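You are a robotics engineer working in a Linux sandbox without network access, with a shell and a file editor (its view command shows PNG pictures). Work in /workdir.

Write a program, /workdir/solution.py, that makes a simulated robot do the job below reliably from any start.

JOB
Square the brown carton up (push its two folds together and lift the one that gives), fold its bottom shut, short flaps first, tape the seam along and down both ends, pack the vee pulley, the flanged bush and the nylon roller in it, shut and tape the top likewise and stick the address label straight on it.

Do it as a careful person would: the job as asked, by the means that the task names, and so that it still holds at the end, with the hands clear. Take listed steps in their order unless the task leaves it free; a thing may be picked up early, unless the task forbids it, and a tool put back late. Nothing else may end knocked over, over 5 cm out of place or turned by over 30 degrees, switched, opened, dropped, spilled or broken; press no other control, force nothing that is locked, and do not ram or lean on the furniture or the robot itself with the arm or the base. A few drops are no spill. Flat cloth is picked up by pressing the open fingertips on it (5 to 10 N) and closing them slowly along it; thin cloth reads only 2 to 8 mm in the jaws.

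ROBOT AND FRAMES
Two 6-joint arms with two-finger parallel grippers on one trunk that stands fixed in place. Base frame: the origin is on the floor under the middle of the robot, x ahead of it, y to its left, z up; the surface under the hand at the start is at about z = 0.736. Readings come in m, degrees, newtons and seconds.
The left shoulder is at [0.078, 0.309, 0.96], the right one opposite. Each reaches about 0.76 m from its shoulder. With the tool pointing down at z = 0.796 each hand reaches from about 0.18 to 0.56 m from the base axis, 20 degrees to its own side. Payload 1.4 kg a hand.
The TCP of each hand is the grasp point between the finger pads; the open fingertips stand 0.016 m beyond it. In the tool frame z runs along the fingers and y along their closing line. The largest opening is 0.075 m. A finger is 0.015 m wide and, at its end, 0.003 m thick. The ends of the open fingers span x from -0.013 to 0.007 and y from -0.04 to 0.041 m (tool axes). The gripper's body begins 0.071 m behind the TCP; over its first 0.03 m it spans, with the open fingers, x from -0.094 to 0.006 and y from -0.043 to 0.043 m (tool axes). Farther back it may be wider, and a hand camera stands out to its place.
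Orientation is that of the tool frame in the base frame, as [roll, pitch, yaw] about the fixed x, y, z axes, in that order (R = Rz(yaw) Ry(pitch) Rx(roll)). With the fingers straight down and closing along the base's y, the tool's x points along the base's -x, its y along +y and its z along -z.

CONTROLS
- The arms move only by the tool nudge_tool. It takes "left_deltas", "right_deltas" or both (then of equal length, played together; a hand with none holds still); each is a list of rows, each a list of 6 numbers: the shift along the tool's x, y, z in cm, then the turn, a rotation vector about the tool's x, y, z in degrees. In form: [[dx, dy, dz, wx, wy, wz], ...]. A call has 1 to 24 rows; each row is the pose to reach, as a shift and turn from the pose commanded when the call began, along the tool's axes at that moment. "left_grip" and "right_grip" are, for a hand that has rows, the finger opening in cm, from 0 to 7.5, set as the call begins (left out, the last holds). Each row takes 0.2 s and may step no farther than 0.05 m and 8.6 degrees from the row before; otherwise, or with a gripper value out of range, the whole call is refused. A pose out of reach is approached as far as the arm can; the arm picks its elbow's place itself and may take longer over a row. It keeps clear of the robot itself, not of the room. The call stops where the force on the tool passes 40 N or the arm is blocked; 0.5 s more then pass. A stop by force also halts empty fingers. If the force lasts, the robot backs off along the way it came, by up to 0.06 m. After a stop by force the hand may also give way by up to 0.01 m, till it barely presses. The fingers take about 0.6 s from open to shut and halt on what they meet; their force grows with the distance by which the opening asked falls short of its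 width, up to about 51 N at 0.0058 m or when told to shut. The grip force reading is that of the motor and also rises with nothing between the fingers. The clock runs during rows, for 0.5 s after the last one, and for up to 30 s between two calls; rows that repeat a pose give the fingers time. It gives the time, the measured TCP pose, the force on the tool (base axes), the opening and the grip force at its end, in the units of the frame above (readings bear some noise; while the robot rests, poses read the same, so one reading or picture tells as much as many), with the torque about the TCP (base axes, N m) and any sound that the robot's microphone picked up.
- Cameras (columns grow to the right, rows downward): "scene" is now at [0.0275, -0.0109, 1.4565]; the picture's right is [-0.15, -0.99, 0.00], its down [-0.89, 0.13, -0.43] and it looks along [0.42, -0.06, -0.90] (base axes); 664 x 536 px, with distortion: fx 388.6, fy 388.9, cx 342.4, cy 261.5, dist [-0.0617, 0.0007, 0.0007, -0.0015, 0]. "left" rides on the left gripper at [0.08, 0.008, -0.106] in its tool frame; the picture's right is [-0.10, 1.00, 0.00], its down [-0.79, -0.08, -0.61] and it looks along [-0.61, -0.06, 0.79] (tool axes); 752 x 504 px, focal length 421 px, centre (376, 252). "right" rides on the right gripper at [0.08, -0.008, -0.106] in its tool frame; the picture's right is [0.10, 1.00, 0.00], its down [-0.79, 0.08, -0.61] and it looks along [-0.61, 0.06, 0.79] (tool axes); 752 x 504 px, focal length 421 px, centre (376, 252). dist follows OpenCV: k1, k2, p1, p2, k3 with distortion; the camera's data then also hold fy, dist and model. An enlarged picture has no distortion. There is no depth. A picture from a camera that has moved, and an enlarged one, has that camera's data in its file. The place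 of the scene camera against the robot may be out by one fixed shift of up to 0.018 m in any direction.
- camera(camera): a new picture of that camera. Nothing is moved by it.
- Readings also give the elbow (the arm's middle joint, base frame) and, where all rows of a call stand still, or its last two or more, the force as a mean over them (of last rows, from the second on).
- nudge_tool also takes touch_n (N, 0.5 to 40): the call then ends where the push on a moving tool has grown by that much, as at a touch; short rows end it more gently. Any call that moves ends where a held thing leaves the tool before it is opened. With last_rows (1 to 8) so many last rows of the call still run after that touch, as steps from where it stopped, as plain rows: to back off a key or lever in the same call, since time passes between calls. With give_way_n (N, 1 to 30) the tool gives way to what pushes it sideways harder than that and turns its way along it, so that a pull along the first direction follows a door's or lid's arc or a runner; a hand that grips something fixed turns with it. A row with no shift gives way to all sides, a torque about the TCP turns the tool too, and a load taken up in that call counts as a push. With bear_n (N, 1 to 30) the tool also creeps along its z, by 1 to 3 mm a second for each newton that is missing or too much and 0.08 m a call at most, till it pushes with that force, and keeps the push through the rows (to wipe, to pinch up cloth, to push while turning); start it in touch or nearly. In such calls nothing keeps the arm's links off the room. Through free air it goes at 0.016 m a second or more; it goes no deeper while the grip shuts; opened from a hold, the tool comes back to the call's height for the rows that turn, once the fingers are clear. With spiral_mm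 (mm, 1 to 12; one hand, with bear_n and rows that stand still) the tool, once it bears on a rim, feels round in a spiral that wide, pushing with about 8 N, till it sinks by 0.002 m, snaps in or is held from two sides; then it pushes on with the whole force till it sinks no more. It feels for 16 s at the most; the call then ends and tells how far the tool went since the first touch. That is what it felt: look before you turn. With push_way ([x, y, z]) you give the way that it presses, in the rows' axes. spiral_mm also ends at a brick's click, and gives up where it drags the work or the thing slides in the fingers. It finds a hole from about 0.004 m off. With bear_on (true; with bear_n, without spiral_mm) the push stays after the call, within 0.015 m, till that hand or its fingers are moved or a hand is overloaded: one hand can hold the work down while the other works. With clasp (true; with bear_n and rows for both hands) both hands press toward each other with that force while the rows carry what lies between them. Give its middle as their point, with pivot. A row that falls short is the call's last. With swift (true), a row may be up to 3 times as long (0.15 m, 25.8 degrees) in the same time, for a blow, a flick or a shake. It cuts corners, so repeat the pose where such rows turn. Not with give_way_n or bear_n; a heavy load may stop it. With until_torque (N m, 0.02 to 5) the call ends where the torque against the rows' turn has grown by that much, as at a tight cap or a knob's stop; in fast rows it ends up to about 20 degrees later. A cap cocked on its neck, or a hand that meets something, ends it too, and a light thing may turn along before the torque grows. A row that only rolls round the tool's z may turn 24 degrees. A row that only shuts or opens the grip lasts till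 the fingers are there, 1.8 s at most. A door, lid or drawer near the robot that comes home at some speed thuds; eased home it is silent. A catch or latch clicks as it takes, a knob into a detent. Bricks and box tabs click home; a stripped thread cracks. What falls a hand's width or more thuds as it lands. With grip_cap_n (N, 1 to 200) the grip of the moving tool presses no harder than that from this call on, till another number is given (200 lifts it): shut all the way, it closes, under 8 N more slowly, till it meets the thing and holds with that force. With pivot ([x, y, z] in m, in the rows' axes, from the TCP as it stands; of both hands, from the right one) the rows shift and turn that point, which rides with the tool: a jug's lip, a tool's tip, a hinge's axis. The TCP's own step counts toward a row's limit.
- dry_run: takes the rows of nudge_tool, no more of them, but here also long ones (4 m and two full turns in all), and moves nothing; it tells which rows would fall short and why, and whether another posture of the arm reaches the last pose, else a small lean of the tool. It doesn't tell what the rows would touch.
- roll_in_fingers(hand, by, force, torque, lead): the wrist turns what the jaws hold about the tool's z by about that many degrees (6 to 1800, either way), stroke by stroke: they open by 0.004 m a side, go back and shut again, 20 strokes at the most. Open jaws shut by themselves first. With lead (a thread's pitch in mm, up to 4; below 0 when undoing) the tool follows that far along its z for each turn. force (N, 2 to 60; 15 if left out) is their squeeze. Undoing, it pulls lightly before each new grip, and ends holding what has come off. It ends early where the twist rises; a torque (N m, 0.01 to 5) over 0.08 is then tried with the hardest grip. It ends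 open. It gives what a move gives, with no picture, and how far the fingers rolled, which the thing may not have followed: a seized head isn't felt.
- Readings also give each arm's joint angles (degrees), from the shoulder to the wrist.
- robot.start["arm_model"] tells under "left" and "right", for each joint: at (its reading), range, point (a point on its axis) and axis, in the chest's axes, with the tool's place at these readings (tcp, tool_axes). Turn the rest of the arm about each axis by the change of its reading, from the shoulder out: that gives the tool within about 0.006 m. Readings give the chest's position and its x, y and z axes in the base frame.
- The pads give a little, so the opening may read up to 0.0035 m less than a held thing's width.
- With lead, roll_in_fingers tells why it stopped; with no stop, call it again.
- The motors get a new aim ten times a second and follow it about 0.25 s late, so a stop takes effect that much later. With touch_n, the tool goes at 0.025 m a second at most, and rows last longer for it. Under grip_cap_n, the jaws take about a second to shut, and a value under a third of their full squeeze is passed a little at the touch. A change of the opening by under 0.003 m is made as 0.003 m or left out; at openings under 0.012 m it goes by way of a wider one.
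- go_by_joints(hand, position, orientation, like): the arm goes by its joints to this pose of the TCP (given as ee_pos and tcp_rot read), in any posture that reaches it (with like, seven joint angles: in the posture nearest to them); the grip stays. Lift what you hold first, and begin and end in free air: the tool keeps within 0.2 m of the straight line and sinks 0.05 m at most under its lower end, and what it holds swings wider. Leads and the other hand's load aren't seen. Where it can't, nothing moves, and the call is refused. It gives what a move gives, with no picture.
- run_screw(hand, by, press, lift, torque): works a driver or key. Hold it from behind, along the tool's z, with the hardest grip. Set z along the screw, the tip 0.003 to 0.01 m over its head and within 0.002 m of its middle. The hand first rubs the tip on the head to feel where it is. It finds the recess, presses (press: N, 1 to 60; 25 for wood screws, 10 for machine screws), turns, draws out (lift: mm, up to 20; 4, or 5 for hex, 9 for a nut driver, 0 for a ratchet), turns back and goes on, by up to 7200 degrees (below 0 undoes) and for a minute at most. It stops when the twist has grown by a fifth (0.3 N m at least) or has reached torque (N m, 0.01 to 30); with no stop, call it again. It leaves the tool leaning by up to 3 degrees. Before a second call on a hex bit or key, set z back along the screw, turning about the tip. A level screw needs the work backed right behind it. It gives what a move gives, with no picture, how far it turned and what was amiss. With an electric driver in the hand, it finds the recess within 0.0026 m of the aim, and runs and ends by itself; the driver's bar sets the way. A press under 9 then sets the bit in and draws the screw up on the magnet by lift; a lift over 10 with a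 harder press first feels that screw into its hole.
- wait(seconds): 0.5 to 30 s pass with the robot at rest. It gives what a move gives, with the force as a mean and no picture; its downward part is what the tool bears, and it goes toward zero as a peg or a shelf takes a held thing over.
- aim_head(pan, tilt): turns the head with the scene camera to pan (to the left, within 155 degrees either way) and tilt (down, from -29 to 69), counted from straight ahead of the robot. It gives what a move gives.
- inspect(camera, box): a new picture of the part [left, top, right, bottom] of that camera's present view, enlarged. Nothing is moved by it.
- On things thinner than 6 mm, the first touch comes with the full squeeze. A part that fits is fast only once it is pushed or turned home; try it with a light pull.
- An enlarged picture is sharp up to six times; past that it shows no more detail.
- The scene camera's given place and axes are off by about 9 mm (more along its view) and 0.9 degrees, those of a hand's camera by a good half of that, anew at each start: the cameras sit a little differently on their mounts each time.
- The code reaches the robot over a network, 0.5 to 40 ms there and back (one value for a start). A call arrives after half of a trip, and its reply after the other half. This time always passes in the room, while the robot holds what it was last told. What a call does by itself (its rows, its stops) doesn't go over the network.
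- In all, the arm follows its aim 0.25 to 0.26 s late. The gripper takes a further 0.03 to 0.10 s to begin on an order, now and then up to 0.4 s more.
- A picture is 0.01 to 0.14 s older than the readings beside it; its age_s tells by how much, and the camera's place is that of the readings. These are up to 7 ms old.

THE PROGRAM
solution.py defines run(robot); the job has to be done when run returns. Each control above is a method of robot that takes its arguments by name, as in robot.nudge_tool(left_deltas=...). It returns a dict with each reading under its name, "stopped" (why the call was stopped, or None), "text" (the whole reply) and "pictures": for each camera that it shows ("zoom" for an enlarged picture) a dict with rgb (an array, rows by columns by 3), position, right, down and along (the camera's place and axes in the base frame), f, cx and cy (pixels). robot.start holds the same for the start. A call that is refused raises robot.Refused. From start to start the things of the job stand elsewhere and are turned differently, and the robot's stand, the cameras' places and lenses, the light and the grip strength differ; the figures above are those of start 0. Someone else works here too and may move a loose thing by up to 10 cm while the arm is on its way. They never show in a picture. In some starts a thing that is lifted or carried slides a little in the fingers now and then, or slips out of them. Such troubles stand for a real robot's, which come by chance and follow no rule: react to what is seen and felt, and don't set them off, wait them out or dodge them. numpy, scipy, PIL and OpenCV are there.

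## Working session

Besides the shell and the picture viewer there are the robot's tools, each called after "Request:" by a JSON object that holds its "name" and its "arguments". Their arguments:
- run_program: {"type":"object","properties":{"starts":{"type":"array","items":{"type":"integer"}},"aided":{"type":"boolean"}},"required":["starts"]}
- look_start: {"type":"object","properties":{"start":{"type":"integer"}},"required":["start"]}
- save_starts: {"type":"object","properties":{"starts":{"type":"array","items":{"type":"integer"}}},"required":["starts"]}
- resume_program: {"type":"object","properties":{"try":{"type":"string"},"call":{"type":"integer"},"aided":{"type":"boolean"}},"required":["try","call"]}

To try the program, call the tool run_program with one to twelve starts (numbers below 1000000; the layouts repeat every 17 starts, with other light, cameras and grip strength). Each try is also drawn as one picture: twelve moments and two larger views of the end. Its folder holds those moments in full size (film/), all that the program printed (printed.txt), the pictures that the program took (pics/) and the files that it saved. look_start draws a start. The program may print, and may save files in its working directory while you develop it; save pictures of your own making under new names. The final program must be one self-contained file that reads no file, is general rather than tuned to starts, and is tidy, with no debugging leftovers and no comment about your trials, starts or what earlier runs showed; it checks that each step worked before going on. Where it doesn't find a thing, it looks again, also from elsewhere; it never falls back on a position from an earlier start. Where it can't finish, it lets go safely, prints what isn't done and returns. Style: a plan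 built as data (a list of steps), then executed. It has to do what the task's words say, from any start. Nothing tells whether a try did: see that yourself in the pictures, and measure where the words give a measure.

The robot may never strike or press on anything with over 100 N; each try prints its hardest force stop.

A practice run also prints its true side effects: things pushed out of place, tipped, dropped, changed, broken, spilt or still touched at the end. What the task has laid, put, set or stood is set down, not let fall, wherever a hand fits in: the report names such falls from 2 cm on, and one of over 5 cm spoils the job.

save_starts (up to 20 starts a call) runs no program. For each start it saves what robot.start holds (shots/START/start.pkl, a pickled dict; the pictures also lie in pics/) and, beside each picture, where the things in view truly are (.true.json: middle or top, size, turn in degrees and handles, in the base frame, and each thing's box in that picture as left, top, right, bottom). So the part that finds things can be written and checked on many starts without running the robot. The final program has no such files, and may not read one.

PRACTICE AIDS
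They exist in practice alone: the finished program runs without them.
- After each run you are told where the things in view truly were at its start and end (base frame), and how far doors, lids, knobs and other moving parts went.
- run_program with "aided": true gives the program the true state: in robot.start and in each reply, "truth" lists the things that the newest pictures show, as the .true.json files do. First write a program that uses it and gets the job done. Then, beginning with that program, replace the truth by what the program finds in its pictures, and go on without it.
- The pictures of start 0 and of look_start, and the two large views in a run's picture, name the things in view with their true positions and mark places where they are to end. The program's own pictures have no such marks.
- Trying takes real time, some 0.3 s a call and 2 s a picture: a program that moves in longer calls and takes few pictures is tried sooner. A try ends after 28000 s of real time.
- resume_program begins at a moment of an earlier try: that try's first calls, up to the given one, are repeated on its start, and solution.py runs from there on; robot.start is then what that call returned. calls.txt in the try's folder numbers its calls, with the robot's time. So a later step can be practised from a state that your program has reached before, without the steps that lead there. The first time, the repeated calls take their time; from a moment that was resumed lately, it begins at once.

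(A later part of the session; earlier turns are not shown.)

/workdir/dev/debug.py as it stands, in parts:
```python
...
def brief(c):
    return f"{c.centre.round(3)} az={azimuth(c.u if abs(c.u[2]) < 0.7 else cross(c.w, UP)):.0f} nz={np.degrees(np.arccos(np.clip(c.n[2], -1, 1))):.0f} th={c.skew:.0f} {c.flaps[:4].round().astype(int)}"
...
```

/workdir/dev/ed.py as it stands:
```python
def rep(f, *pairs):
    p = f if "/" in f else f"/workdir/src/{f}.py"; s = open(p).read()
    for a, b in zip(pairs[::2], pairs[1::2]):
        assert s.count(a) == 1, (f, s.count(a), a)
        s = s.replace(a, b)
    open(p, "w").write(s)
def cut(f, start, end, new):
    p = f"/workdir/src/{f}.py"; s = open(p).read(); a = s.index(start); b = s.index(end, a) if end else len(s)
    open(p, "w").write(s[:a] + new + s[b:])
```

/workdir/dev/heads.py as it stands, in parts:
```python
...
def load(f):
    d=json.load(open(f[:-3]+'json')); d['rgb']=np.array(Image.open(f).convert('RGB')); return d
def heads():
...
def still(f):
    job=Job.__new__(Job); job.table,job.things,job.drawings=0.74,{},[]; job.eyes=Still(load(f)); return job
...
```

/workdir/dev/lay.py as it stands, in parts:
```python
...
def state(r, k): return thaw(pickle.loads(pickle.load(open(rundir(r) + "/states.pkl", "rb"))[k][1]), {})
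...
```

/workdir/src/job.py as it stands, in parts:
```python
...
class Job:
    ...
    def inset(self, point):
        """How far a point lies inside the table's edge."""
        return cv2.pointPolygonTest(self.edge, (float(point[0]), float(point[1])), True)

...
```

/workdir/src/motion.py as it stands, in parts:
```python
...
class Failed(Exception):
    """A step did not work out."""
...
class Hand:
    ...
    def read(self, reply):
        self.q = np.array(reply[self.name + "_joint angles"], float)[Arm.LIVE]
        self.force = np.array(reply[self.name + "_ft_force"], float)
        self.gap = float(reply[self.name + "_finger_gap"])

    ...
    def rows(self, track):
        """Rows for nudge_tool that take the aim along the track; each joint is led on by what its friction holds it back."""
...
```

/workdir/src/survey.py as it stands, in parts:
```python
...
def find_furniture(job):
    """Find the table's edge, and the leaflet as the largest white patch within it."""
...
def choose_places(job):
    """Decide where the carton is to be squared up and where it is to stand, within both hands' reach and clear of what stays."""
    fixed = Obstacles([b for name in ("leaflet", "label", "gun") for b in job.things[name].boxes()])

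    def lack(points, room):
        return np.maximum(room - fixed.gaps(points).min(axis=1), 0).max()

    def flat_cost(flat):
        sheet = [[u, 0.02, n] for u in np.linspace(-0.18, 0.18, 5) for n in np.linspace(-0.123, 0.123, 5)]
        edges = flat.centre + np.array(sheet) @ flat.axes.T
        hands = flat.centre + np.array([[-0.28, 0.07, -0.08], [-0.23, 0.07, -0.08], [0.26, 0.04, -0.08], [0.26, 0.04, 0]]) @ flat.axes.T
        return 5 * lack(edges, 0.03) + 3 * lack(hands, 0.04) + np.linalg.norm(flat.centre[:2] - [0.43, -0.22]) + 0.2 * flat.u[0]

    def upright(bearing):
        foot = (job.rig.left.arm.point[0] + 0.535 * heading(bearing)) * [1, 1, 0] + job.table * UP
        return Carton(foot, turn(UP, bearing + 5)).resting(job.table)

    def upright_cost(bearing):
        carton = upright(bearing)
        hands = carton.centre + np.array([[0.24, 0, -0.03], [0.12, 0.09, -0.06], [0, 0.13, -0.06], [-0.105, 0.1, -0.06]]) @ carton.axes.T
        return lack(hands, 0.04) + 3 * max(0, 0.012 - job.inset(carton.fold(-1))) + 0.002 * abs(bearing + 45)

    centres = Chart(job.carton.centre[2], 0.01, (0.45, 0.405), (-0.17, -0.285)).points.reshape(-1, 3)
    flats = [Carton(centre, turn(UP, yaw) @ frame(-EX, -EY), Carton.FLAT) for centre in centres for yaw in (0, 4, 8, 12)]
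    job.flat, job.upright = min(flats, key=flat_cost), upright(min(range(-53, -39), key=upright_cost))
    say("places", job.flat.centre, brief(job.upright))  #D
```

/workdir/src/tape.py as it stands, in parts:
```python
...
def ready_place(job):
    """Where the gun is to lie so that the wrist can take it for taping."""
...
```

```bash
cd /workdir && ls -d runs/*_start10 runs/*_start27 runs/*_start44 | tail -5; grep -h "see gun" runs/*_start44/say.txt | head -3; sed -n 1,166p src/tape.py
```

```text
runs/075_start10
runs/076_start10
runs/077_start10
runs/095_start27
runs/100_start44
83 see gun a=1.00 s=0.92 [ 0.499 -0.525  0.743] -4 err [-8 -4] -0.9
87 see gun a=0.92 s=0.93 [ 0.497 -0.527  0.743] -4 err [-10  -6] -1.2
219 see gun a=0.92 s=0.93 [ 0.497 -0.527  0.743] -5 err [-10  -6] -1.6
# ---------------------------------------------------------------- the tape gun

# The roller's way over the carton, in legs. Each entry: along the seam and above the rim (m), how far the
# surface there faces from up toward the far end and how far the gun leans (degrees), push and pull (N).
TAPE_WAY = {
    "start": [(0.135, -0.04, 90, -15, 0, 0)],
    "far end": [(0.105, -0.05, 90, -15, 0, 0), (0.105, -0.05, 90, -15, 6, 2), (0.105, -0.002, 90, -15, 5, 2.5),
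                (0.105, 0.012, 90, -15, 1.5, 2.5), (0.1, 0.002, 0, -15, 0, 1), (0.095, 0, 0, -15, 6, 1), (0.07, 0, 0, -10, 7, 2),
                (0.05, 0, 0, -12, 7, 1.5)],
    "seam": [(0, 0, 0, 5, 7, 1.5), (-0.05, 0, 0, 25, 7, 1.5), (-0.095, 0, 0, 40, 6, 1), (-0.125, 0, 0, 46, 2, 1),
             (-0.115, -0.012, -90, 52, 0, 1)],
    "near end": [(-0.112, -0.012, -90, 54, 0, 1), (-0.105, -0.012, -90, 54, 0, 1), (-0.105, -0.012, -90, 54, 7, 1),
                 (-0.105, -0.056, -90, 52, 7, 1.5)],
    "cut": [(-0.105, -0.056, -90, pitch, 6, 1) for pitch in (42, 38, 34, 28, 20)],
}

# The tool's axes in those of the gun: for turning it on the table, and for taping.
TO_TURN, TO_TAPE = frame([sin(30), 0, -cos(30)], -EX), frame(-UP, EX)


def in_hand(point, hold=TO_TAPE):
    return (point - Gun.GRIP) @ hold


def handle_goal(gun, hold, height):
    return Goal(gun.at(Gun.GRIP) + height * UP, oriented(gun.axes @ hold, 1.0), local=TCP)


def take_gun(job, hold):
    rig, hand, gun = job.rig, job.rig.right, job.see_gun()
    way = rig.plan(hand, [handle_goal(gun, hold, height) for height in (0.08, 0.04, 0.0)], job.room("gun"), gap=OPEN)
    job.approach({hand: way}, OPEN)
    rig.follow({hand: way[1:]}, step=0.02)
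    rig.grip(hand, 0, grip_cap_n=200)
    if abs(hand.gap - Gun.HANDLE) > 0.006:
        raise Failed("the fingers missed the gun's handle")
    hand.carry("gun", [(*in_hand(point, hold), radius) for point, radius in Gun.BALLS], Gun.WEIGHT, in_hand(Gun.MASS, hold))
    hand.lay_down = lambda: lay_gun(job, gun, hold)
    rig.follow({hand: rig.shifted(hand, 0.02 * UP)}, step=0.015)
    gun_note(job, "taken", hold)  #D


def lay_gun(job, gun, hold):
    rig, hand = job.rig, job.rig.right
    if hand.place()[2] > job.table + 0.08:
        job.approach({hand: rig.plan(hand, [handle_goal(gun, hold, 0.08)], job.room())})
    rig.follow({hand: rig.plan(hand, [handle_goal(gun, hold, 0.02)], job.room(sunk=0.03), seed=hand.q)}, step=0.02, swing=6)
    hand.carry()
    way = rig.plan(hand, [handle_goal(gun, hold, height) for height in (0.0, 0.08)], job.room("gun"), seed=hand.q)
    rig.follow({hand: way[:1]}, step=0.01)
    gun_note(job, "laid", hold)  #D
    rig.grip(hand, OPEN)
    rig.follow({hand: way[1:]}, step=0.02)
    job.things["gun"] = gun


def ready_place(job):
    """Where the gun is to lie so that the wrist can take it for taping."""
    shoulder = job.rig.right.arm.point[0] * [1, 1, 0] + job.table * UP
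    others = Obstacles(job.things["leaflet"].boxes() + [ball(job.upright.centre + 0.15 * (job.upright.u - UP), 0.12)])

    def place(bearing, reach):
        axes = turn(UP, bearing + 80)
        return Gun(shoulder + reach * heading(bearing) - axes @ (Gun.GRIP * [1, 1, 0]), axes)

    def cost(gun):
        points = gun.at([Gun.ROLL, Gun.ROLLER, Gun.GRIP])
        room = min(others.gaps(points).min() - 0.09, min(map(job.inset, points)) - 0.04, 0)
        return np.linalg.norm(gun.foot - job.gun_home.foot) - 5 * room

    return min((place(bearing, reach) for bearing in range(-60, -20, 3) for reach in np.arange(0.36, 0.47, 0.02)), key=cost)


def bring_gun(job, goal):
    def off():
        job.park()
        gun = job.see_gun()
        return np.any(np.array(apart((gun.foot, gun.axes), (goal.foot, goal.axes))) > [0.025, 9])

    if off():
        take_gun(job, TO_TURN)
        lay_gun(job, goal, TO_TURN)
        if off():
            raise Failed("the gun does not lie as it should")


def ready_gun(job):
    bring_gun(job, ready_place(job))


def return_gun(job):
    bring_gun(job, job.gun_home)


def roller_goal(carton, along, height, facing, pitch, push, pull):
    normal, ahead = carton.axes @ [sin(facing), 0, cos(facing)], carton.axes @ [-cos(facing), 0, sin(facing)]
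    tool = carton.axes @ frame(EY, [sin(pitch), 0, -cos(pitch)])
    point = carton.rim + carton.axes @ [along, 0, height] + (Gun.ROLLER_RADIUS + Carton.BOARD / 2) * normal
    return Goal(point, [(EZ, tool[:, 2], 1.5), (EX, tool[:, 0], 0.5)], local=in_hand(Gun.ROLLER), force=pull * ahead - push * normal)


def corner_way(job, gun_way):
    """The left hand's way onto a corner of the carton that is clear of the gun's way."""
    rig, (left, right), carton = job.rig, job.rig.hands, job.carton

    def onto(along, lean, room):
        goals = [fingertip(carton.rim + carton.axes @ [along, 0.06, height], -carton.w, lean, -carton.u, -press * UP)
                 for height, press in ((0.03, 0), (0.004, 0), (0.002, 16))]
        return rig.plan(left, goals, job.room("carton") + [b for q in gun_way for b in right.balls(q, room)], gap=0)

    return first_that_works(onto, [(-0.06, 45, 0.02), (-0.04, 55, 0.02), (-0.06, 45, 0.014)], "the left hand has no room beside the gun")


def move_over(rig, hand, way):
    """Lift the hand off the seam and press down at the end of the way."""
    rig.follow({hand: rig.shifted(hand, 0.005 * UP, 0.03 * UP)}, step=0.015)
    rig.follow({hand: way[:1]}, grips={hand: 0})
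    rig.follow({hand: way[1:]}, step=0.012)


def lift_off(job):
    """Take the left hand off the corner. Its fingers come more upright first, so that they do not take the carton along."""
    rig, (left, right), carton = job.rig, job.rig.hands, job.carton
    goals = [fingertip(left.place() + shift, -carton.w, 32, -carton.u) for shift in (0.003 * UP, 0.05 * UP + 0.03 * carton.w)]
    way = rig.plan(left, goals, job.room("carton") + right.balls(room=0.012), seed=left.q)
    rig.follow({left: [*rig.shifted(left, 0.002 * UP), *way]}, step=0.015, swing=4)
    say("lift off", np.round([left.arm.fk(q)[1][2] for q in way], 2).tolist()); st(job, "lifted")  #D
    job.park(left)


def held_gun(hand, shift=(0, 0), tilt=(0, 0)):
    """The gun in the hand, shifted along x and y and tilted about the tool's y and z."""
    p, R = hand.arm.fk(hand.q)
    axes = R @ tilted([0, *tilt]) @ TO_TAPE.T
    return Gun(p + [*shift, 0] - axes @ Gun.GRIP, axes)


def hub_shown(gun, view, colours):
    """The share of the gun's hub that is red in the picture."""
    hub = view.outline(gun.hulls()[1:]) > 0
    return colours.red[hub].sum() / (hub.sum() + 1)


def roller_drift(job):
    """How far beside the seam the roller is: as the head sees the gun or, if its hub is hidden, as the joints tell."""
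    right, carton = job.rig.right, job.carton
    view, colours, _ = job.eyes.sight(right.place(), 0.4)
    fit = Fit(view, colours.red & (colours.light > -2), colours.wood | colours.brown)
    gun = fit.best(lambda x: held_gun(right, x[:2], x[2:]), [0.008, 0.008, 2, 2])
    drift_note(job, fit, gun, hub_shown(gun, view, colours))  #D
    return ((gun if hub_shown(gun, view, colours) > 0.5 else held_gun(right)).at(Gun.ROLLER) - carton.rim) @ carton.w


def run_gun(job):
    """Hold the long flaps shut and run the gun up the far end, along the seam and down the near end, then tip it to cut."""
    rig, (left, right) = job.rig, job.rig.hands
    job.carton = job.carton.folded({side: min(job.carton.flaps[side], 55) for side in (FRONT, BACK)})
    ready_gun(job)
    carton_ready(job)
    hold_longs(job)
    carton = job.see_carton()
    take_gun(job, TO_TAPE)
    rig.follow({right: rig.shifted(right, 0.05 * UP, 0.13 * UP)}, step=0.02)
    names, goals = zip(*[(name, roller_goal(carton, *stage)) for name, leg in TAPE_WAY.items() for stage in leg])
    way, steer = rig.plan(right, goals, job.room("carton")), np.zeros(3)
    stages = {name: np.flatnonzero(np.array(names) == name) for name in TAPE_WAY}
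```

```bash
cd /workdir && cat src/flat.py
```

```text
# ---------------------------------------------------------------- squaring the carton up


def fingertip(point, toward, lean, camera, force=(0, 0, 0), weight=0.3):
    """The tip of the shut fingers at a point; they point that many degrees off straight down, and the camera is on the side given."""
    return Goal(point, oriented(frame(toward * sin(lean) - UP * cos(lean), camera), weight), force=force)


def dragged(carton, goal, share):
    centre, axes = blend((carton.centre, carton.axes), (goal.centre, goal.axes), share)
    return carton.but(centre=centre, axes=axes)


def drag(job):
    """Press a fingertip of each hand on the flat carton and slide it toward its place."""
    rig, carton = job.rig, job.carton

    def way(hand):
        spot = [-0.02 - 0.11 * hand.side, 0.004, 0.03]
        points = [c.centre + c.axes @ spot for c in (dragged(carton, job.flat, share) for share in np.linspace(0, 1, 4))]
        pull = 3.5 * unit(points[-1] - points[0] + 1e-6)
        stages = [(points[0] + 0.05 * UP, 0 * UP), (points[0], -4 * UP)] + [(point, pull - 4 * UP) for point in points[1:]]
        stages += [(points[-1], 0 * UP), (points[-1] + 0.05 * UP, 0 * UP)]
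        outward = heading(azimuth(points[1] - hand.arm.point[0]))
        return rig.plan(hand, [fingertip(point, outward, 20, -outward, force, 0.1) for point, force in stages], job.room("carton"), gap=0)

    ways = {hand: way(hand) for hand in rig.hands}
    job.approach(ways, 0)
    rig.follow(legs(ways, 1), step=0.012)
    job.carton = job.flat


def lay_straight(job):
    for _ in range(5):
        job.park()
        carton = job.see_carton(skew=False)
        if max(np.linalg.norm(carton.fold(sign) - job.flat.fold(sign)) for sign in (-1, 1)) < 0.03:
            return
        drag(job)
    raise Failed("the flat carton does not slide")


def fold_goals(job, skew, off, rises, leans, push=0.0, presses=(0, 0)):
    """Both fingertips beside the lying carton's folds, as these lie at that skew. The push runs along the walls that are below."""
    lying = job.carton
    near, wall = lying.fold(-1) * [1, 1, 0] + job.table * UP, lying.u * cos(skew) + UP * sin(skew)
    points = near - off * lying.u, near + (Carton.LONG + off) * lying.u + Carton.SHORT * wall
    forces = max(0, push * cos(skew)) * lying.u, -push * wall
    return [fingertip(point + rise * UP, lying.u, lean, lying.n, force - press * UP, 0.6)
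            for point, rise, lean, force, press in zip(points, rises, leans, forces, presses)]


def fold_ways(job, stages, from_here=False):
    room, goals = job.room("carton", sunk=0.01), zip(*(fold_goals(job, *stage) for stage in stages))
    return {hand: job.rig.plan(hand, its, room, gap=0, seed=hand.q if from_here else None) for hand, its in zip(job.rig.hands, goals)}


def push_folds(job, height):
    """Feel for the table, meet the right fold so high above it, push both folds together and lift the right one."""
    rig, leans = job.rig, (30, -30)

    def heights():
        return np.array([hand.place()[2] - job.table for hand in rig.hands])

    ways = fold_ways(job, [(0, 0.02, (0.045, 0.045), leans), (0, 0.02, (-0.002, -0.002), leans, 0, (2, 2))])
    job.approach(ways, 0)
    rig.follow(legs(ways, 1), step=0.012)
    rises = wanted = heights() + [0, height]
    say("touch", mm(heights()))  #D
    for off in (0.02, 0.014, 0.009, 0.005, 0.002):
        rig.follow(fold_ways(job, [(0, off, rises, leans)], True), step=0.012)
        rises = rises + 0.7 * (wanted - heights())
    stages = [(0, 1.5, 0), (0, 4, 0), (8, 4, 1), (8, 14, 1.7), (8, 24, 2.2), (25, 14, 1), (45, 7, 1), (60, 4, 1),
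              (40, 4, 1), (20, 4, 1), (15, 0, 0)]
    pushes = fold_ways(job, [(skew, 0.002, rises, leans, push, (press, 0)) for skew, push, press in stages], True)
    rig.follow(legs(pushes, 0, 2), step=0.006)
    say("seated", mm(heights() - wanted), mm(np.linalg.norm(rig.left.place() - rig.right.place())))  #D
    rig.follow(legs(pushes, 2, 4), step=0.012, rest=2)
    st(job, f"14 N {mm(heights() - wanted)}")  #D
    rig.follow(legs(pushes, 4, 5), step=0.012, rest=2)
    st(job, f"24 N {mm(heights() - wanted)}")  #D
    rig.follow(legs(pushes, 5, 8), step=0.012, rest=10)
    st(job, f"60 {mm(np.linalg.norm(rig.left.place() - rig.right.place()))}")  #D
    gave = np.linalg.norm(rig.right.place() - rig.left.place()) < Carton.LONG + Carton.SHORT - 0.012
    rig.follow({hand: way[8:] if gave else way[[8, 9, 1]] for hand, way in pushes.items()}, step=0.012)
    rig.follow(fold_ways(job, [(15 * gave, 0.025, rises + up, leans) for up in (0.005, 0.05)], True), step=0.012)
    job.carton = job.carton.skewed(25 if gave else Carton.FLAT)
    job.park()


def open_up(job):
    for height in (0.008, 0.0105, 0.0055):
        if job.see_carton(*(job.carton.skewed(skew) for skew in (Carton.FLAT, 25))).skew > 12:
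            return
        job.carton = job.carton.skewed(Carton.FLAT)
        lay_straight(job)
        push_folds(job, height)
    if job.see_carton().skew < 12:
        raise Failed("the fold does not give")


def bend_open(job):
    """Push the half open carton's folds on until it is past square, so that it stays open."""
    rig, start = job.rig, job.carton.skew

    def at(skew, push=0.0, off=0.006, up=0.0):
        foot, lean = np.interp(skew, [45, 90], [0.002, 0.012]), np.interp(skew, [45, 90], [35, 55])
        return skew, off, (foot + up, up - 0.012), (lean, max(0, skew - 90) / 2), push

    stages = [at(start, 0, 0.025, 0.045), at(start, 0, 0.025), at(start, 3)]
    stages += [at(skew, np.interp(skew, [45, 90], [6, 2])) for skew in np.linspace(start, 120, 6)[1:]]
    ways = fold_ways(job, stages + [at(90), at(60), at(50, 0, 0.03), at(50, 0, 0.035, 0.04)])
    job.approach(ways, 0)
    rig.follow(legs(ways, 1, len(stages)), step=0.012)
    st(job, "over", True)  #D
    rig.wait(10)
    rig.follow(legs(ways, len(stages)), step=0.012)
    job.carton = job.carton.skewed(55)
    job.park()
    if job.see_carton(job.carton, job.carton.skewed(start)).skew < 40:
        raise Failed("the carton does not stay open")


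def stands(job):
    """Find the opened carton, and tell whether it stands or lies."""
    job.park()
    return job.see_carton(job.carton, job.flat.skewed(55), job.upright.but(skew=55)).n[2] > 0.5


def swing_way(job, standing):
    """The right hand's way to the lying carton's upper flap, up until the carton hangs free, and down so that it tips onto its end."""
    lying = job.carton
    start, end = (carton.flap(BACK, 0)[0] - 0.04 * carton.u for carton in (lying, standing))

    def at(share, rise, lean, angle, short=0.0, back=0.0):
        u = unit(lying.u + share * (standing.u - lying.u))
        tool, flap = (frame(cross(UP, u) * cos(a) - UP * sin(a), u) for a in (lean, angle))
        crease = start + share * (end - start) + rise * UP - short * cross(UP, u)
        return Goal(crease - 0.055 * flap[:, 2] - back * tool[:, 2], oriented(tool, 0.4), local=TCP)

    stages = [(0, 0, 35, 0, 0, 0.055), (0, 0, 35, 0), (0, 0, 35, 25), (0, 0.06, 60, 60), (0.4, 0.08, 85, 85, 0.02),
              (1, 0.06, 92, 92, 0.065), (1, 0.035, 92, 92, 0.055), (1, 0.015, 90, 90, 0.02), (1, 0, 90, 90)]
    return job.rig.plan(job.rig.right, [at(*stage) for stage in stages], job.room("carton"), gap=0.03)


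def stand_up(job):
    """Take the lying carton by its upper bottom flap and stand it bottom up."""
    rig, right = job.rig, job.rig.right
    if job.retrying and stands(job):
        return
    if job.carton.skew < 40:
        bend_open(job)
    standing = job.upright.but(skew=job.carton.skew).moved([0, -0.03, -8])
    way = swing_way(job, standing)
    job.approach({right: way}, 0.06)
    rig.follow({right: way[1:2]}, step=0.015)
    rig.follow({right: way[2:3]}, step=0.008, grips={right: 0}, rest=3, grip_cap_n=200)
    st(job, "pinched", True)  #D
    check_pinch([right])
    rig.follow({right: way[3:6]}, step=0.015, swing=5)
    st(job, "turned")  #D
    rig.follow({right: way[6:]}, step=0.01)
    st(job, "stood")  #D
    job.carton = standing.folded({BACK: -5})
    job.let_go([right])
    if not stands(job):
        raise Failed("the carton has fallen back")


def set_square(job):
    """Bend the standing carton past square so that it stays square, and put it at the work place."""
    rig, goal = job.rig, job.upright

    def carry(*stages):
        cartons = [goal.but(centre=at + rise * UP, axes=turn(UP, seam), skew=skew) for at, rise, seam, skew in stages]
        ways = {h: rig.plan(h, [short_pinch(c, h) for c in cartons], job.room("carton"), seed=h.q) for h in rig.hands}
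        rig.follow(ways, step=0.015, swing=5)

    job.park()
    carton, seam = job.see_carton(), azimuth(goal.u)
    pinch_shorts(job, rig.hands)
    st(job, "pinched")  #D
    lifted = carton.centre, 0.015, azimuth(carton.u), carton.skew + 10
    carry(lifted, (goal.centre, 0.015, seam - 15, 100), (goal.centre, 0.015, seam - 35, 140))
    st(job, "over", True)  #D
    rig.wait(20)
    carry((goal.centre, 0.015, seam - 15, 110), (goal.centre, -0.004, seam, 90))
    job.carton = goal.but(flaps=carton.flaps)
    job.let_go(rig.hands)
    job.park()
    if abs(job.see_carton().skew - 90) > 12:
        raise Failed("the carton does not stay square")
```

```bash
cd /workdir && cat dev/heads.py | head -50; cat dev/t_leaf.py; grep -n "states.pkl" -B8 -A8 dev/*.py | head -70
```

```text
"""All whole head pictures (arms parked, first look) of all runs, one per start number."""
exec(open('/workdir/dev/lay.py').read())
def load(f):
    d=json.load(open(f[:-3]+'json')); d['rgb']=np.array(Image.open(f).convert('RGB')); return d
def heads():
    out={}
    for d in sorted(glob.glob('/workdir/runs/*_start*')):
        s=int(d.split('start')[-1]); n=int(os.path.basename(d)[:3])
        if n<60 or s in (112,129): continue
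        fs=sorted(glob.glob(d+'/pics/0[01]?_scene.png'))
        for f in fs[1:]:
            a=json.load(open(f[:-3]+'json'))['along']
            if abs(a[0]-0.555)<0.03 and abs(a[1]+0.15)<0.03: out[s]=f
    return out
class Still:
    def __init__(self,pic,table=0.74):
        self.view=View(pic); self.wood={None:np.median(tones(self.view.sample(Chart(table, 0.003, (0.7, 0.35), (0.28, -0.75)).points)), axis=(0, 1))}
    def sight(self,*a,**k): return self.view,Colours(self.view.rgb,self.wood[None]),np.zeros(self.view.rgb.shape[:2],bool)
def still(f):
    job=Job.__new__(Job); job.table,job.things,job.drawings=0.74,{},[]; job.eyes=Still(load(f)); return job
NOTES=[]
def fit_note(job,name,fit,thing,a,s): NOTES.append((name,fit,thing,a,s))
exec(open('/workdir/dev/heads.py').read())
H=heads(); rows=[]; ims={}
for s,f in H.items():
    job=still(f); NOTES.clear()
    try: find_furniture(job); ok=1
    except Failed as e: ok=0
    _,fit,t,a,sh=NOTES[-1]
    rows.append((s%17,s,ok,a,sh,*t.foot[:2],azimuth(t.axes[:,0]),cv2.contourArea(job.edge)))
    im=job.eyes.view.rgb.copy(); im[fit.like>0]=im[fit.like>0]//2+[127,0,0]; im[fit.unlike>0]=im[fit.unlike>0]//2+[0,100,0]
    cv2.drawContours(im,rims(job.eyes.view.outline(t.hulls())),-1,(0,0,255),1); cv2.putText(im,str(s),(5,20),0,0.7,(255,255,0),2)
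    cv2.polylines(im,[job.eyes.view.pixel(np.c_[job.edge,np.full(len(job.edge),0.74)]).astype(np.int32)],True,(255,255,0),1); ims[s]=im
R=np.array(sorted(rows)); print(len(R),'starts')
for l in range(17):
    r=R[R[:,0]==l]; m=np.median(r[:,5:],axis=0)
    print(l,m.round(3),' '.join(f"{int(x[1])}:{x[3]:.2f}/{x[4]:.2f}/{x[8]:.2f}"+('' if x[2] else '!')+(f"({(1000*(x[5:7]-m[:2])).round()},{x[7]-m[2]:.0f})" if np.abs(x[5:7]-m[:2]).max()>0.03 or abs(x[7]-m[2])>4 else '') for x in r))
show=[int(a) for a in sys.argv[1:]] or [int(x[1]) for x in R[np.argsort(R[:,4])][:4]]
while len(show)%2: show.append(show[0])
save(np.vstack([np.hstack([ims[a],ims[b]]) for a,b in zip(show[::2],show[1::2])]))
dev/build.py-11-if __name__ == "__main__":
dev/build.py-12-    src = source("final" in sys.argv)
dev/build.py-13-    for a in sys.argv[1:]:
dev/build.py-14-        if "=" in a: src += a + "\n"
dev/build.py-15-        elif a[0] == "+": src += open(f"/workdir/dev/{a[1:]}.py").read()
dev/build.py-16-        elif ":" in a:
dev/build.py-17-            r, k = a.split(":"); n, _, s = r.partition("_")
dev/build.py-18-            run = sorted(glob.glob(f"/workdir/runs/{int(n):03d}_start{s or '*'}"))[0]
dev/build.py:19:            call, state = pickle.load(open(run + "/states.pkl", "rb"))[int(k)]
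dev/build.py-20-            src += f'RESUME = {k}, {call}, "{state.hex()}"\n'
dev/build.py-21-            print("resume", os.path.basename(run), "call", call)
dev/build.py-22-    open("/workdir/solution.py", "w").write(src)
dev/build.py-23-    exec(compile(src, "solution.py", "exec"), {})
--
dev/debug.py-31-                    json.dump({k: np.asarray(v).tolist() for k, v in pic.items() if k != "rgb"}, open(stem + ".json", "w"))
dev/debug.py-32-            self.log.append((self.n, name, kw, {k: v for k, v in r.items() if k not in ("pictures", "text")}))
dev/debug.py-33-            extra = {k: v for k, v in r.items() if k not in STD and "joints allow" not in k and "stops so" not in k and "mean force" not in k and "stopped in" not in k}
dev/debug.py-34-            if name not in ("inspect", "camera") and (extra or r["stopped"]):
dev/debug.py-35-                say(f"! {name} stopped={str(r['stopped'])[:90]} {extra}"[:260])
dev/debug.py-36-            return r
dev/debug.py-37-        return call
dev/debug.py-38-    def save(self):
dev/debug.py:39:        pickle.dump(self.log, open("log.pkl", "wb")); pickle.dump(self.states, open("states.pkl", "wb")); open("say.txt", "w").write("\n".join(LOG) + "\n")
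dev/debug.py-40-
dev/debug.py-41-def freeze(o, memo):
dev/debug.py-42-    if isinstance(o, Spy): return ("@robot",)
dev/debug.py-43-    if isinstance(o, dict): return ("@dict", [(freeze(k, memo), freeze(v, memo)) for k, v in o.items()])
dev/debug.py-44-    if isinstance(o, (list, tuple, set)): return ("@" + type(o).__name__, [freeze(v, memo) for v in o])
dev/debug.py-45-    if type(o).__name__ in globals() and hasattr(o, "__dict__"):
dev/debug.py-46-        if id(o) in memo: return ("@ref", id(o))
dev/debug.py-47-        memo.add(id(o)); d = dict(o.__dict__)
--
dev/descents.py-1-exec(open('/workdir/dev/lay.py').read())
dev/descents.py-2-def table(r, lo=0, hi=9999):
dev/descents.py-3-    global SPY
dev/descents.py:4:    L=logof(r); S=pickle.load(open(rundir(r)+"/states.pkl","rb")); job=state(r,max(S)); R=job.rig.right
dev/descents.py-5-    class F: Refused=Exception; start={}
dev/descents.py-6-    Spy(F())
dev/descents.py-7-    for n,name,kw,x in L:
dev/descents.py-8-        SPY._take(x)
dev/descents.py-9-        if name!='nudge_tool' or abs(x['right_finger_gap']-0.0218)>0.001 or not lo<=n<=hi: continue
dev/descents.py-10-        g=SPY.fresh.get('red tape gun'); t=true_carton(Carton(np.zeros(3),turn(UP,-38)))
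dev/descents.py-11-        if not g or not t or g['tilt']<60: continue
dev/descents.py-12-        R.read(x); p,M=R.arm.fk(R.q); pitch=np.degrees(np.arcsin(M[:,0]@t.u))
--
dev/devtools.py-33-            if name not in ("inspect", "camera") and (extra or r["stopped"]):
dev/devtools.py-34-                print(f"  [{self.n}] {name} stopped={str(r['stopped'])[:90]} {extra}"[:300])
dev/devtools.py-35-            return r
dev/devtools.py-36-        return call
dev/devtools.py-37-    def save(self):
dev/devtools.py-38-        pickle.dump(self.log, open("log.pkl", "wb"))
dev/devtools.py-39-        if self.keep is not None:
dev/devtools.py-40-            self.states[self.n] = pickle.dumps(self.keep())
dev/devtools.py:41:        pickle.dump(self.states, open("states.pkl", "wb"))
dev/devtools.py-42-
dev/devtools.py-43-def make_rig(robot):
dev/devtools.py-44-    rig = Rig(robot)
dev/devtools.py-45-    hands = rig.left, rig.right
dev/devtools.py-46-    if globals().get("STATE"):
dev/devtools.py-47-        for h, s in zip(hands, pickle.loads(bytes.fromhex(STATE))):
dev/devtools.py-48-            h.aim, h.opening, h.load = s[:3]
dev/devtools.py-49-            if len(s) > 3: h.burden = s[3]
--
dev/lay.py-9-        T.update({t["name"]: t for t in d})
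dev/lay.py-10-    return T
dev/lay.py-11-import os
dev/lay.py-12-from PIL import Image
dev/lay.py-13-os.path.exists("/workdir/my/a.png") and os.remove("/workdir/my/a.png")
dev/lay.py-14-def rundir(r):
dev/lay.py-15-    n, _, s = str(r).partition("_")
```

```bash
cd /workdir && cat > dev/t_inset.py <<'EOF'
exec(open('/workdir/dev/heads.py').read())
H=heads(); rows=[]
for s,f in H.items():
    job=still(f)
    try: find_furniture(job)
    except Failed as e: print(s,e); continue
    rows.append((round(job.inset([0.41,-0.28]),3),round(job.inset([0.41,-0.17]),3),round(job.inset([0.45,-0.17]),3),s,s%17))
print(len(rows)); [print(r) for r in sorted(rows)[:10]]
EOF
python dev/t_inset.py; grep -h "places" runs/10[0-9]_*/say.txt | cut -c1-70 | sort -k3 | head -30
```

```text
84
(-0.079, 0.001, 0.029, 2016, 10)
(0.049, 0.054, 0.094, 49, 15)
(0.054, 0.058, 0.098, 29, 12)
(0.058, 0.064, 0.104, 2018, 12)
(0.06, 0.057, 0.097, 2015, 9)
(0.062, 0.067, 0.107, 12, 12)
(0.071, 0.072, 0.112, 11, 11)
(0.072, 0.076, 0.116, 2001, 12)
(0.075, 0.072, 0.112, 9, 9)
(0.075, 0.072, 0.112, 43, 9)
95 places [ 0.41  -0.17   0.749] [ 0.438 -0.078  0.866] az=-40 nz=0 th
95 places [ 0.41  -0.21   0.749] [ 0.411 -0.104  0.866] az=-44 nz=0 th
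97 places [ 0.41 -0.22  0.75] [ 0.389 -0.121  0.867] az=-47 nz=0 th=90
95 places [ 0.42  -0.22   0.743] [ 0.418 -0.097  0.86 ] az=-43 nz=0 th
95 places [ 0.43  -0.21   0.747] [ 0.438 -0.078  0.864] az=-40 nz=0 th
95 places [ 0.43  -0.22   0.739] [ 0.438 -0.078  0.856] az=-40 nz=0 th
95 places [ 0.43  -0.22   0.744] [ 0.47  -0.044  0.861] az=-35 nz=0 th
95 places [ 0.43  -0.22   0.751] [ 0.47  -0.044  0.867] az=-35 nz=0 th
95 places [ 0.43  -0.22   0.751] [ 0.47  -0.044  0.867] az=-35 nz=0 th
95 places [ 0.43 -0.22  0.75] [ 0.47  -0.044  0.867] az=-35 nz=0 th=90
```

```bash
cd /workdir && python - <<'EOF'
exec(open('/workdir/dev/ed.py').read())
rep("survey", '''    say("places", job.flat.centre, brief(job.upright))  #D''', '''    say("places", job.flat.centre, brief(job.upright))  #D
    if min(map(job.inset, (job.flat.centre, job.upright.centre, ready_place(job).foot))) < 0.025:
        raise Failed("the table has no room for the work within both hands' reach")''',
'''        return 5 * lack(edges, 0.03) + 3 * lack(hands, 0.04) + np.linalg.norm(flat.centre[:2] - [0.43, -0.22]) + 0.2 * flat.u[0]
''', '''        cramped = 5 * lack(edges, 0.03) + 3 * lack(hands, 0.04) + 10 * max(0, 0.045 - job.inset(flat.centre))
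        return cramped + np.linalg.norm(flat.centre[:2] - [0.43, -0.22]) + 0.2 * flat.u[0]
''')
EOF
cat > dev/t_guard.py <<'EOF'
exec(open('/workdir/dev/lay.py').read())
out=[]
for d in sorted(glob.glob('/workdir/runs/*/states.pkl')):
    n=os.path.basename(os.path.dirname(d)); r=f"{int(n[:3])}_{n.split('start')[1]}"
    if int(n[:3])<92 or 2 not in pickle.load(open(d,'rb')): continue
    try: job=state(r,2)
    except Exception as e: continue
    old=job.flat.centre
    try: choose_places(job); ok=1
    except Failed: ok=0
    out.append((min(map(job.inset,(job.flat.centre,job.upright.centre,ready_place(job).foot))),r,ok,np.round([job.inset(p) for p in (job.flat.centre,job.upright.centre,ready_place(job).foot)],3),np.round(job.flat.centre-old,3)[:2]))
print(len(out),sum(o[2] for o in out),sum(np.abs(o[4]).max()>0 for o in out))
for o in sorted(out,key=lambda o:o[0])[:8]: print(o[1:])
EOF
python dev/t_guard.py 2>&1 | tail -12; cat dev/sheet.py | head -60
```

```text
30 30 0
('104_49', 1, array([0.083, 0.126, 0.112]), array([0., 0.]))
('105_49', 1, array([0.083, 0.126, 0.112]), array([0., 0.]))
('102_49', 1, array([0.083, 0.126, 0.113]), array([0., 0.]))
('95_26', 1, array([0.095, 0.129, 0.158]), array([0., 0.]))
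('100_43', 1, array([0.098, 0.132, 0.161]), array([0., 0.]))
('95_28', 1, array([0.1  , 0.146, 0.16 ]), array([0., 0.]))
('95_32', 1, array([0.158, 0.141, 0.104]), array([0., 0.]))
('95_29', 1, array([0.108, 0.145, 0.138]), array([0., 0.]))
"""sheet.py RUN: per try, bottom seam, its far end, the packed parts, top seam, its far end, the label -> my/a.png"""
import sys, glob, os, cv2, numpy as np
rows=[]
for d in sorted(glob.glob(f'/workdir/runs/{int(sys.argv[1]):03d}_start*'))[slice(*map(int,sys.argv[2:4])) if sys.argv[2:] else slice(None)]:
    P=sorted((int(os.path.basename(p).split('_')[0]),os.path.basename(p).split('_')[1][:-4],p) for p in glob.glob(d+'/pics/*.png'))
    far=[i for i in range(3,len(P)) if P[i][1]=='right' and P[i-1][1]==P[i-2][1]=='zoom' and P[i][0]-P[i-1][0]<=6 and P[i][0]>250]
    lastleft=max(i for i in range(len(P)) if P[i][1]=='left')
    b=max([i for i in far if i<lastleft] or [1]); t=max(far or [1])
    row=[]
    for i in (b-1,b,min(lastleft+2,len(P)-1),t-1,t,len(P)-1):
        im=cv2.imread(P[i][2]); im=cv2.resize(im,(round(im.shape[1]*215/im.shape[0]),215),interpolation=cv2.INTER_AREA)
        im=np.clip(im*(125/max(im.mean(),60)),0,255).astype(np.uint8); row.append(im)
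    row=np.hstack(row); cv2.putText(row,d.split('start')[-1],(4,20),0,0.7,(0,0,255),2); rows.append(row)
w=max(r.shape[1] for r in rows)
cv2.imwrite('/workdir/my/a.png',np.vstack([np.pad(r,((0,2),(0,w-r.shape[1]),(0,0))) for r in rows]))
```

```bash
cd /workdir && python dev/sheet.py 122 0 6 && cp my/a.png my/sheet122a.png; python dev/sheet.py 122 6 12 && cp my/a.png my/sheet122b.png
```

```text
(no output)
```

View /workdir/my/sheet122a.png

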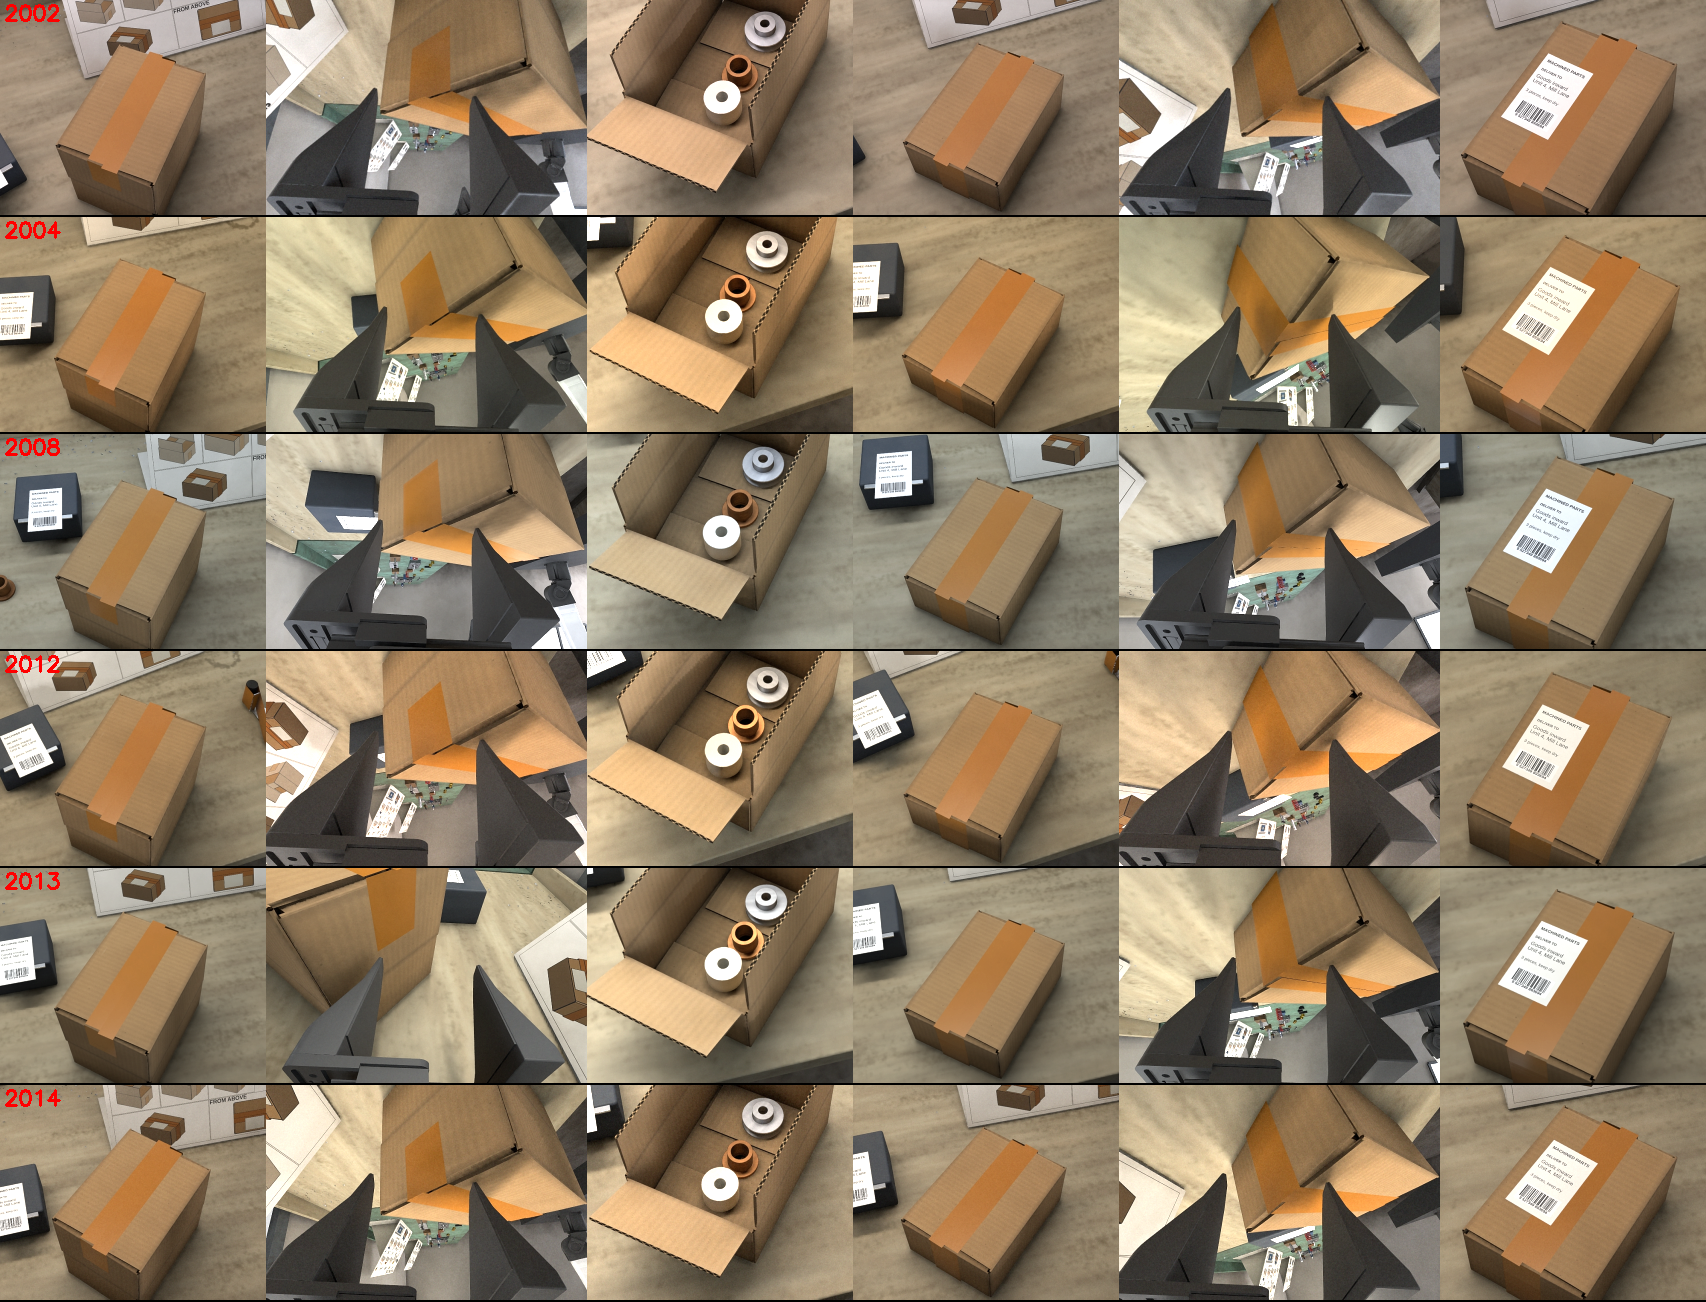

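View /workdir/my/sheet122b.png

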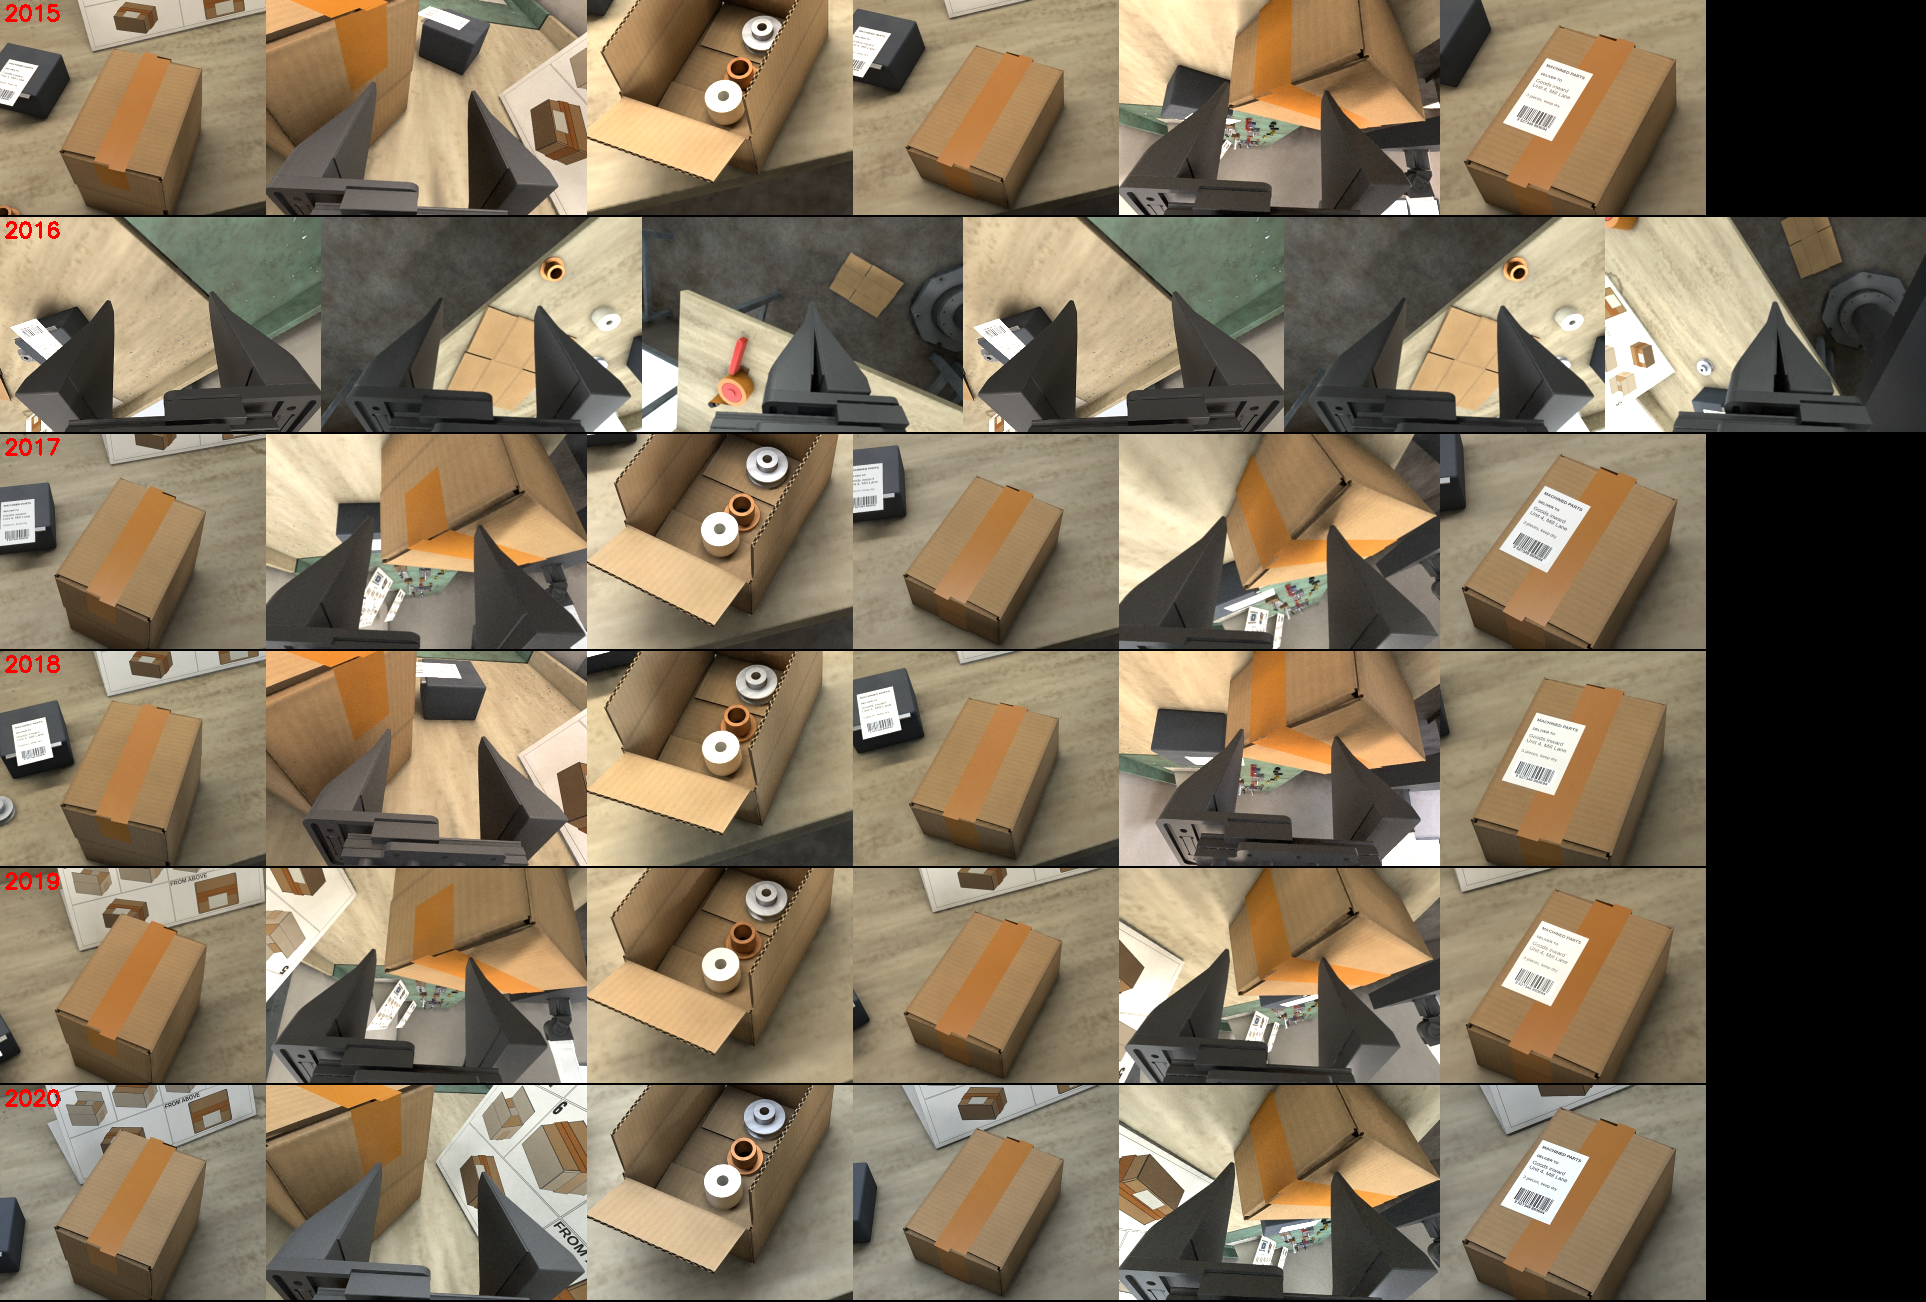

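```bash
cd /workdir && python dev/build.py final && cp solution.py final_v5.py && grep -nE "truth|pickle|#D|#F|say\(|_note|globals" solution.py; awk 'length>140' solution.py | wc -l; wc -l solution.py; df -h /workdir | tail -1
```

```text
0
2449 solution.py
/dev/vda        252G   16G   66G  19% /
```

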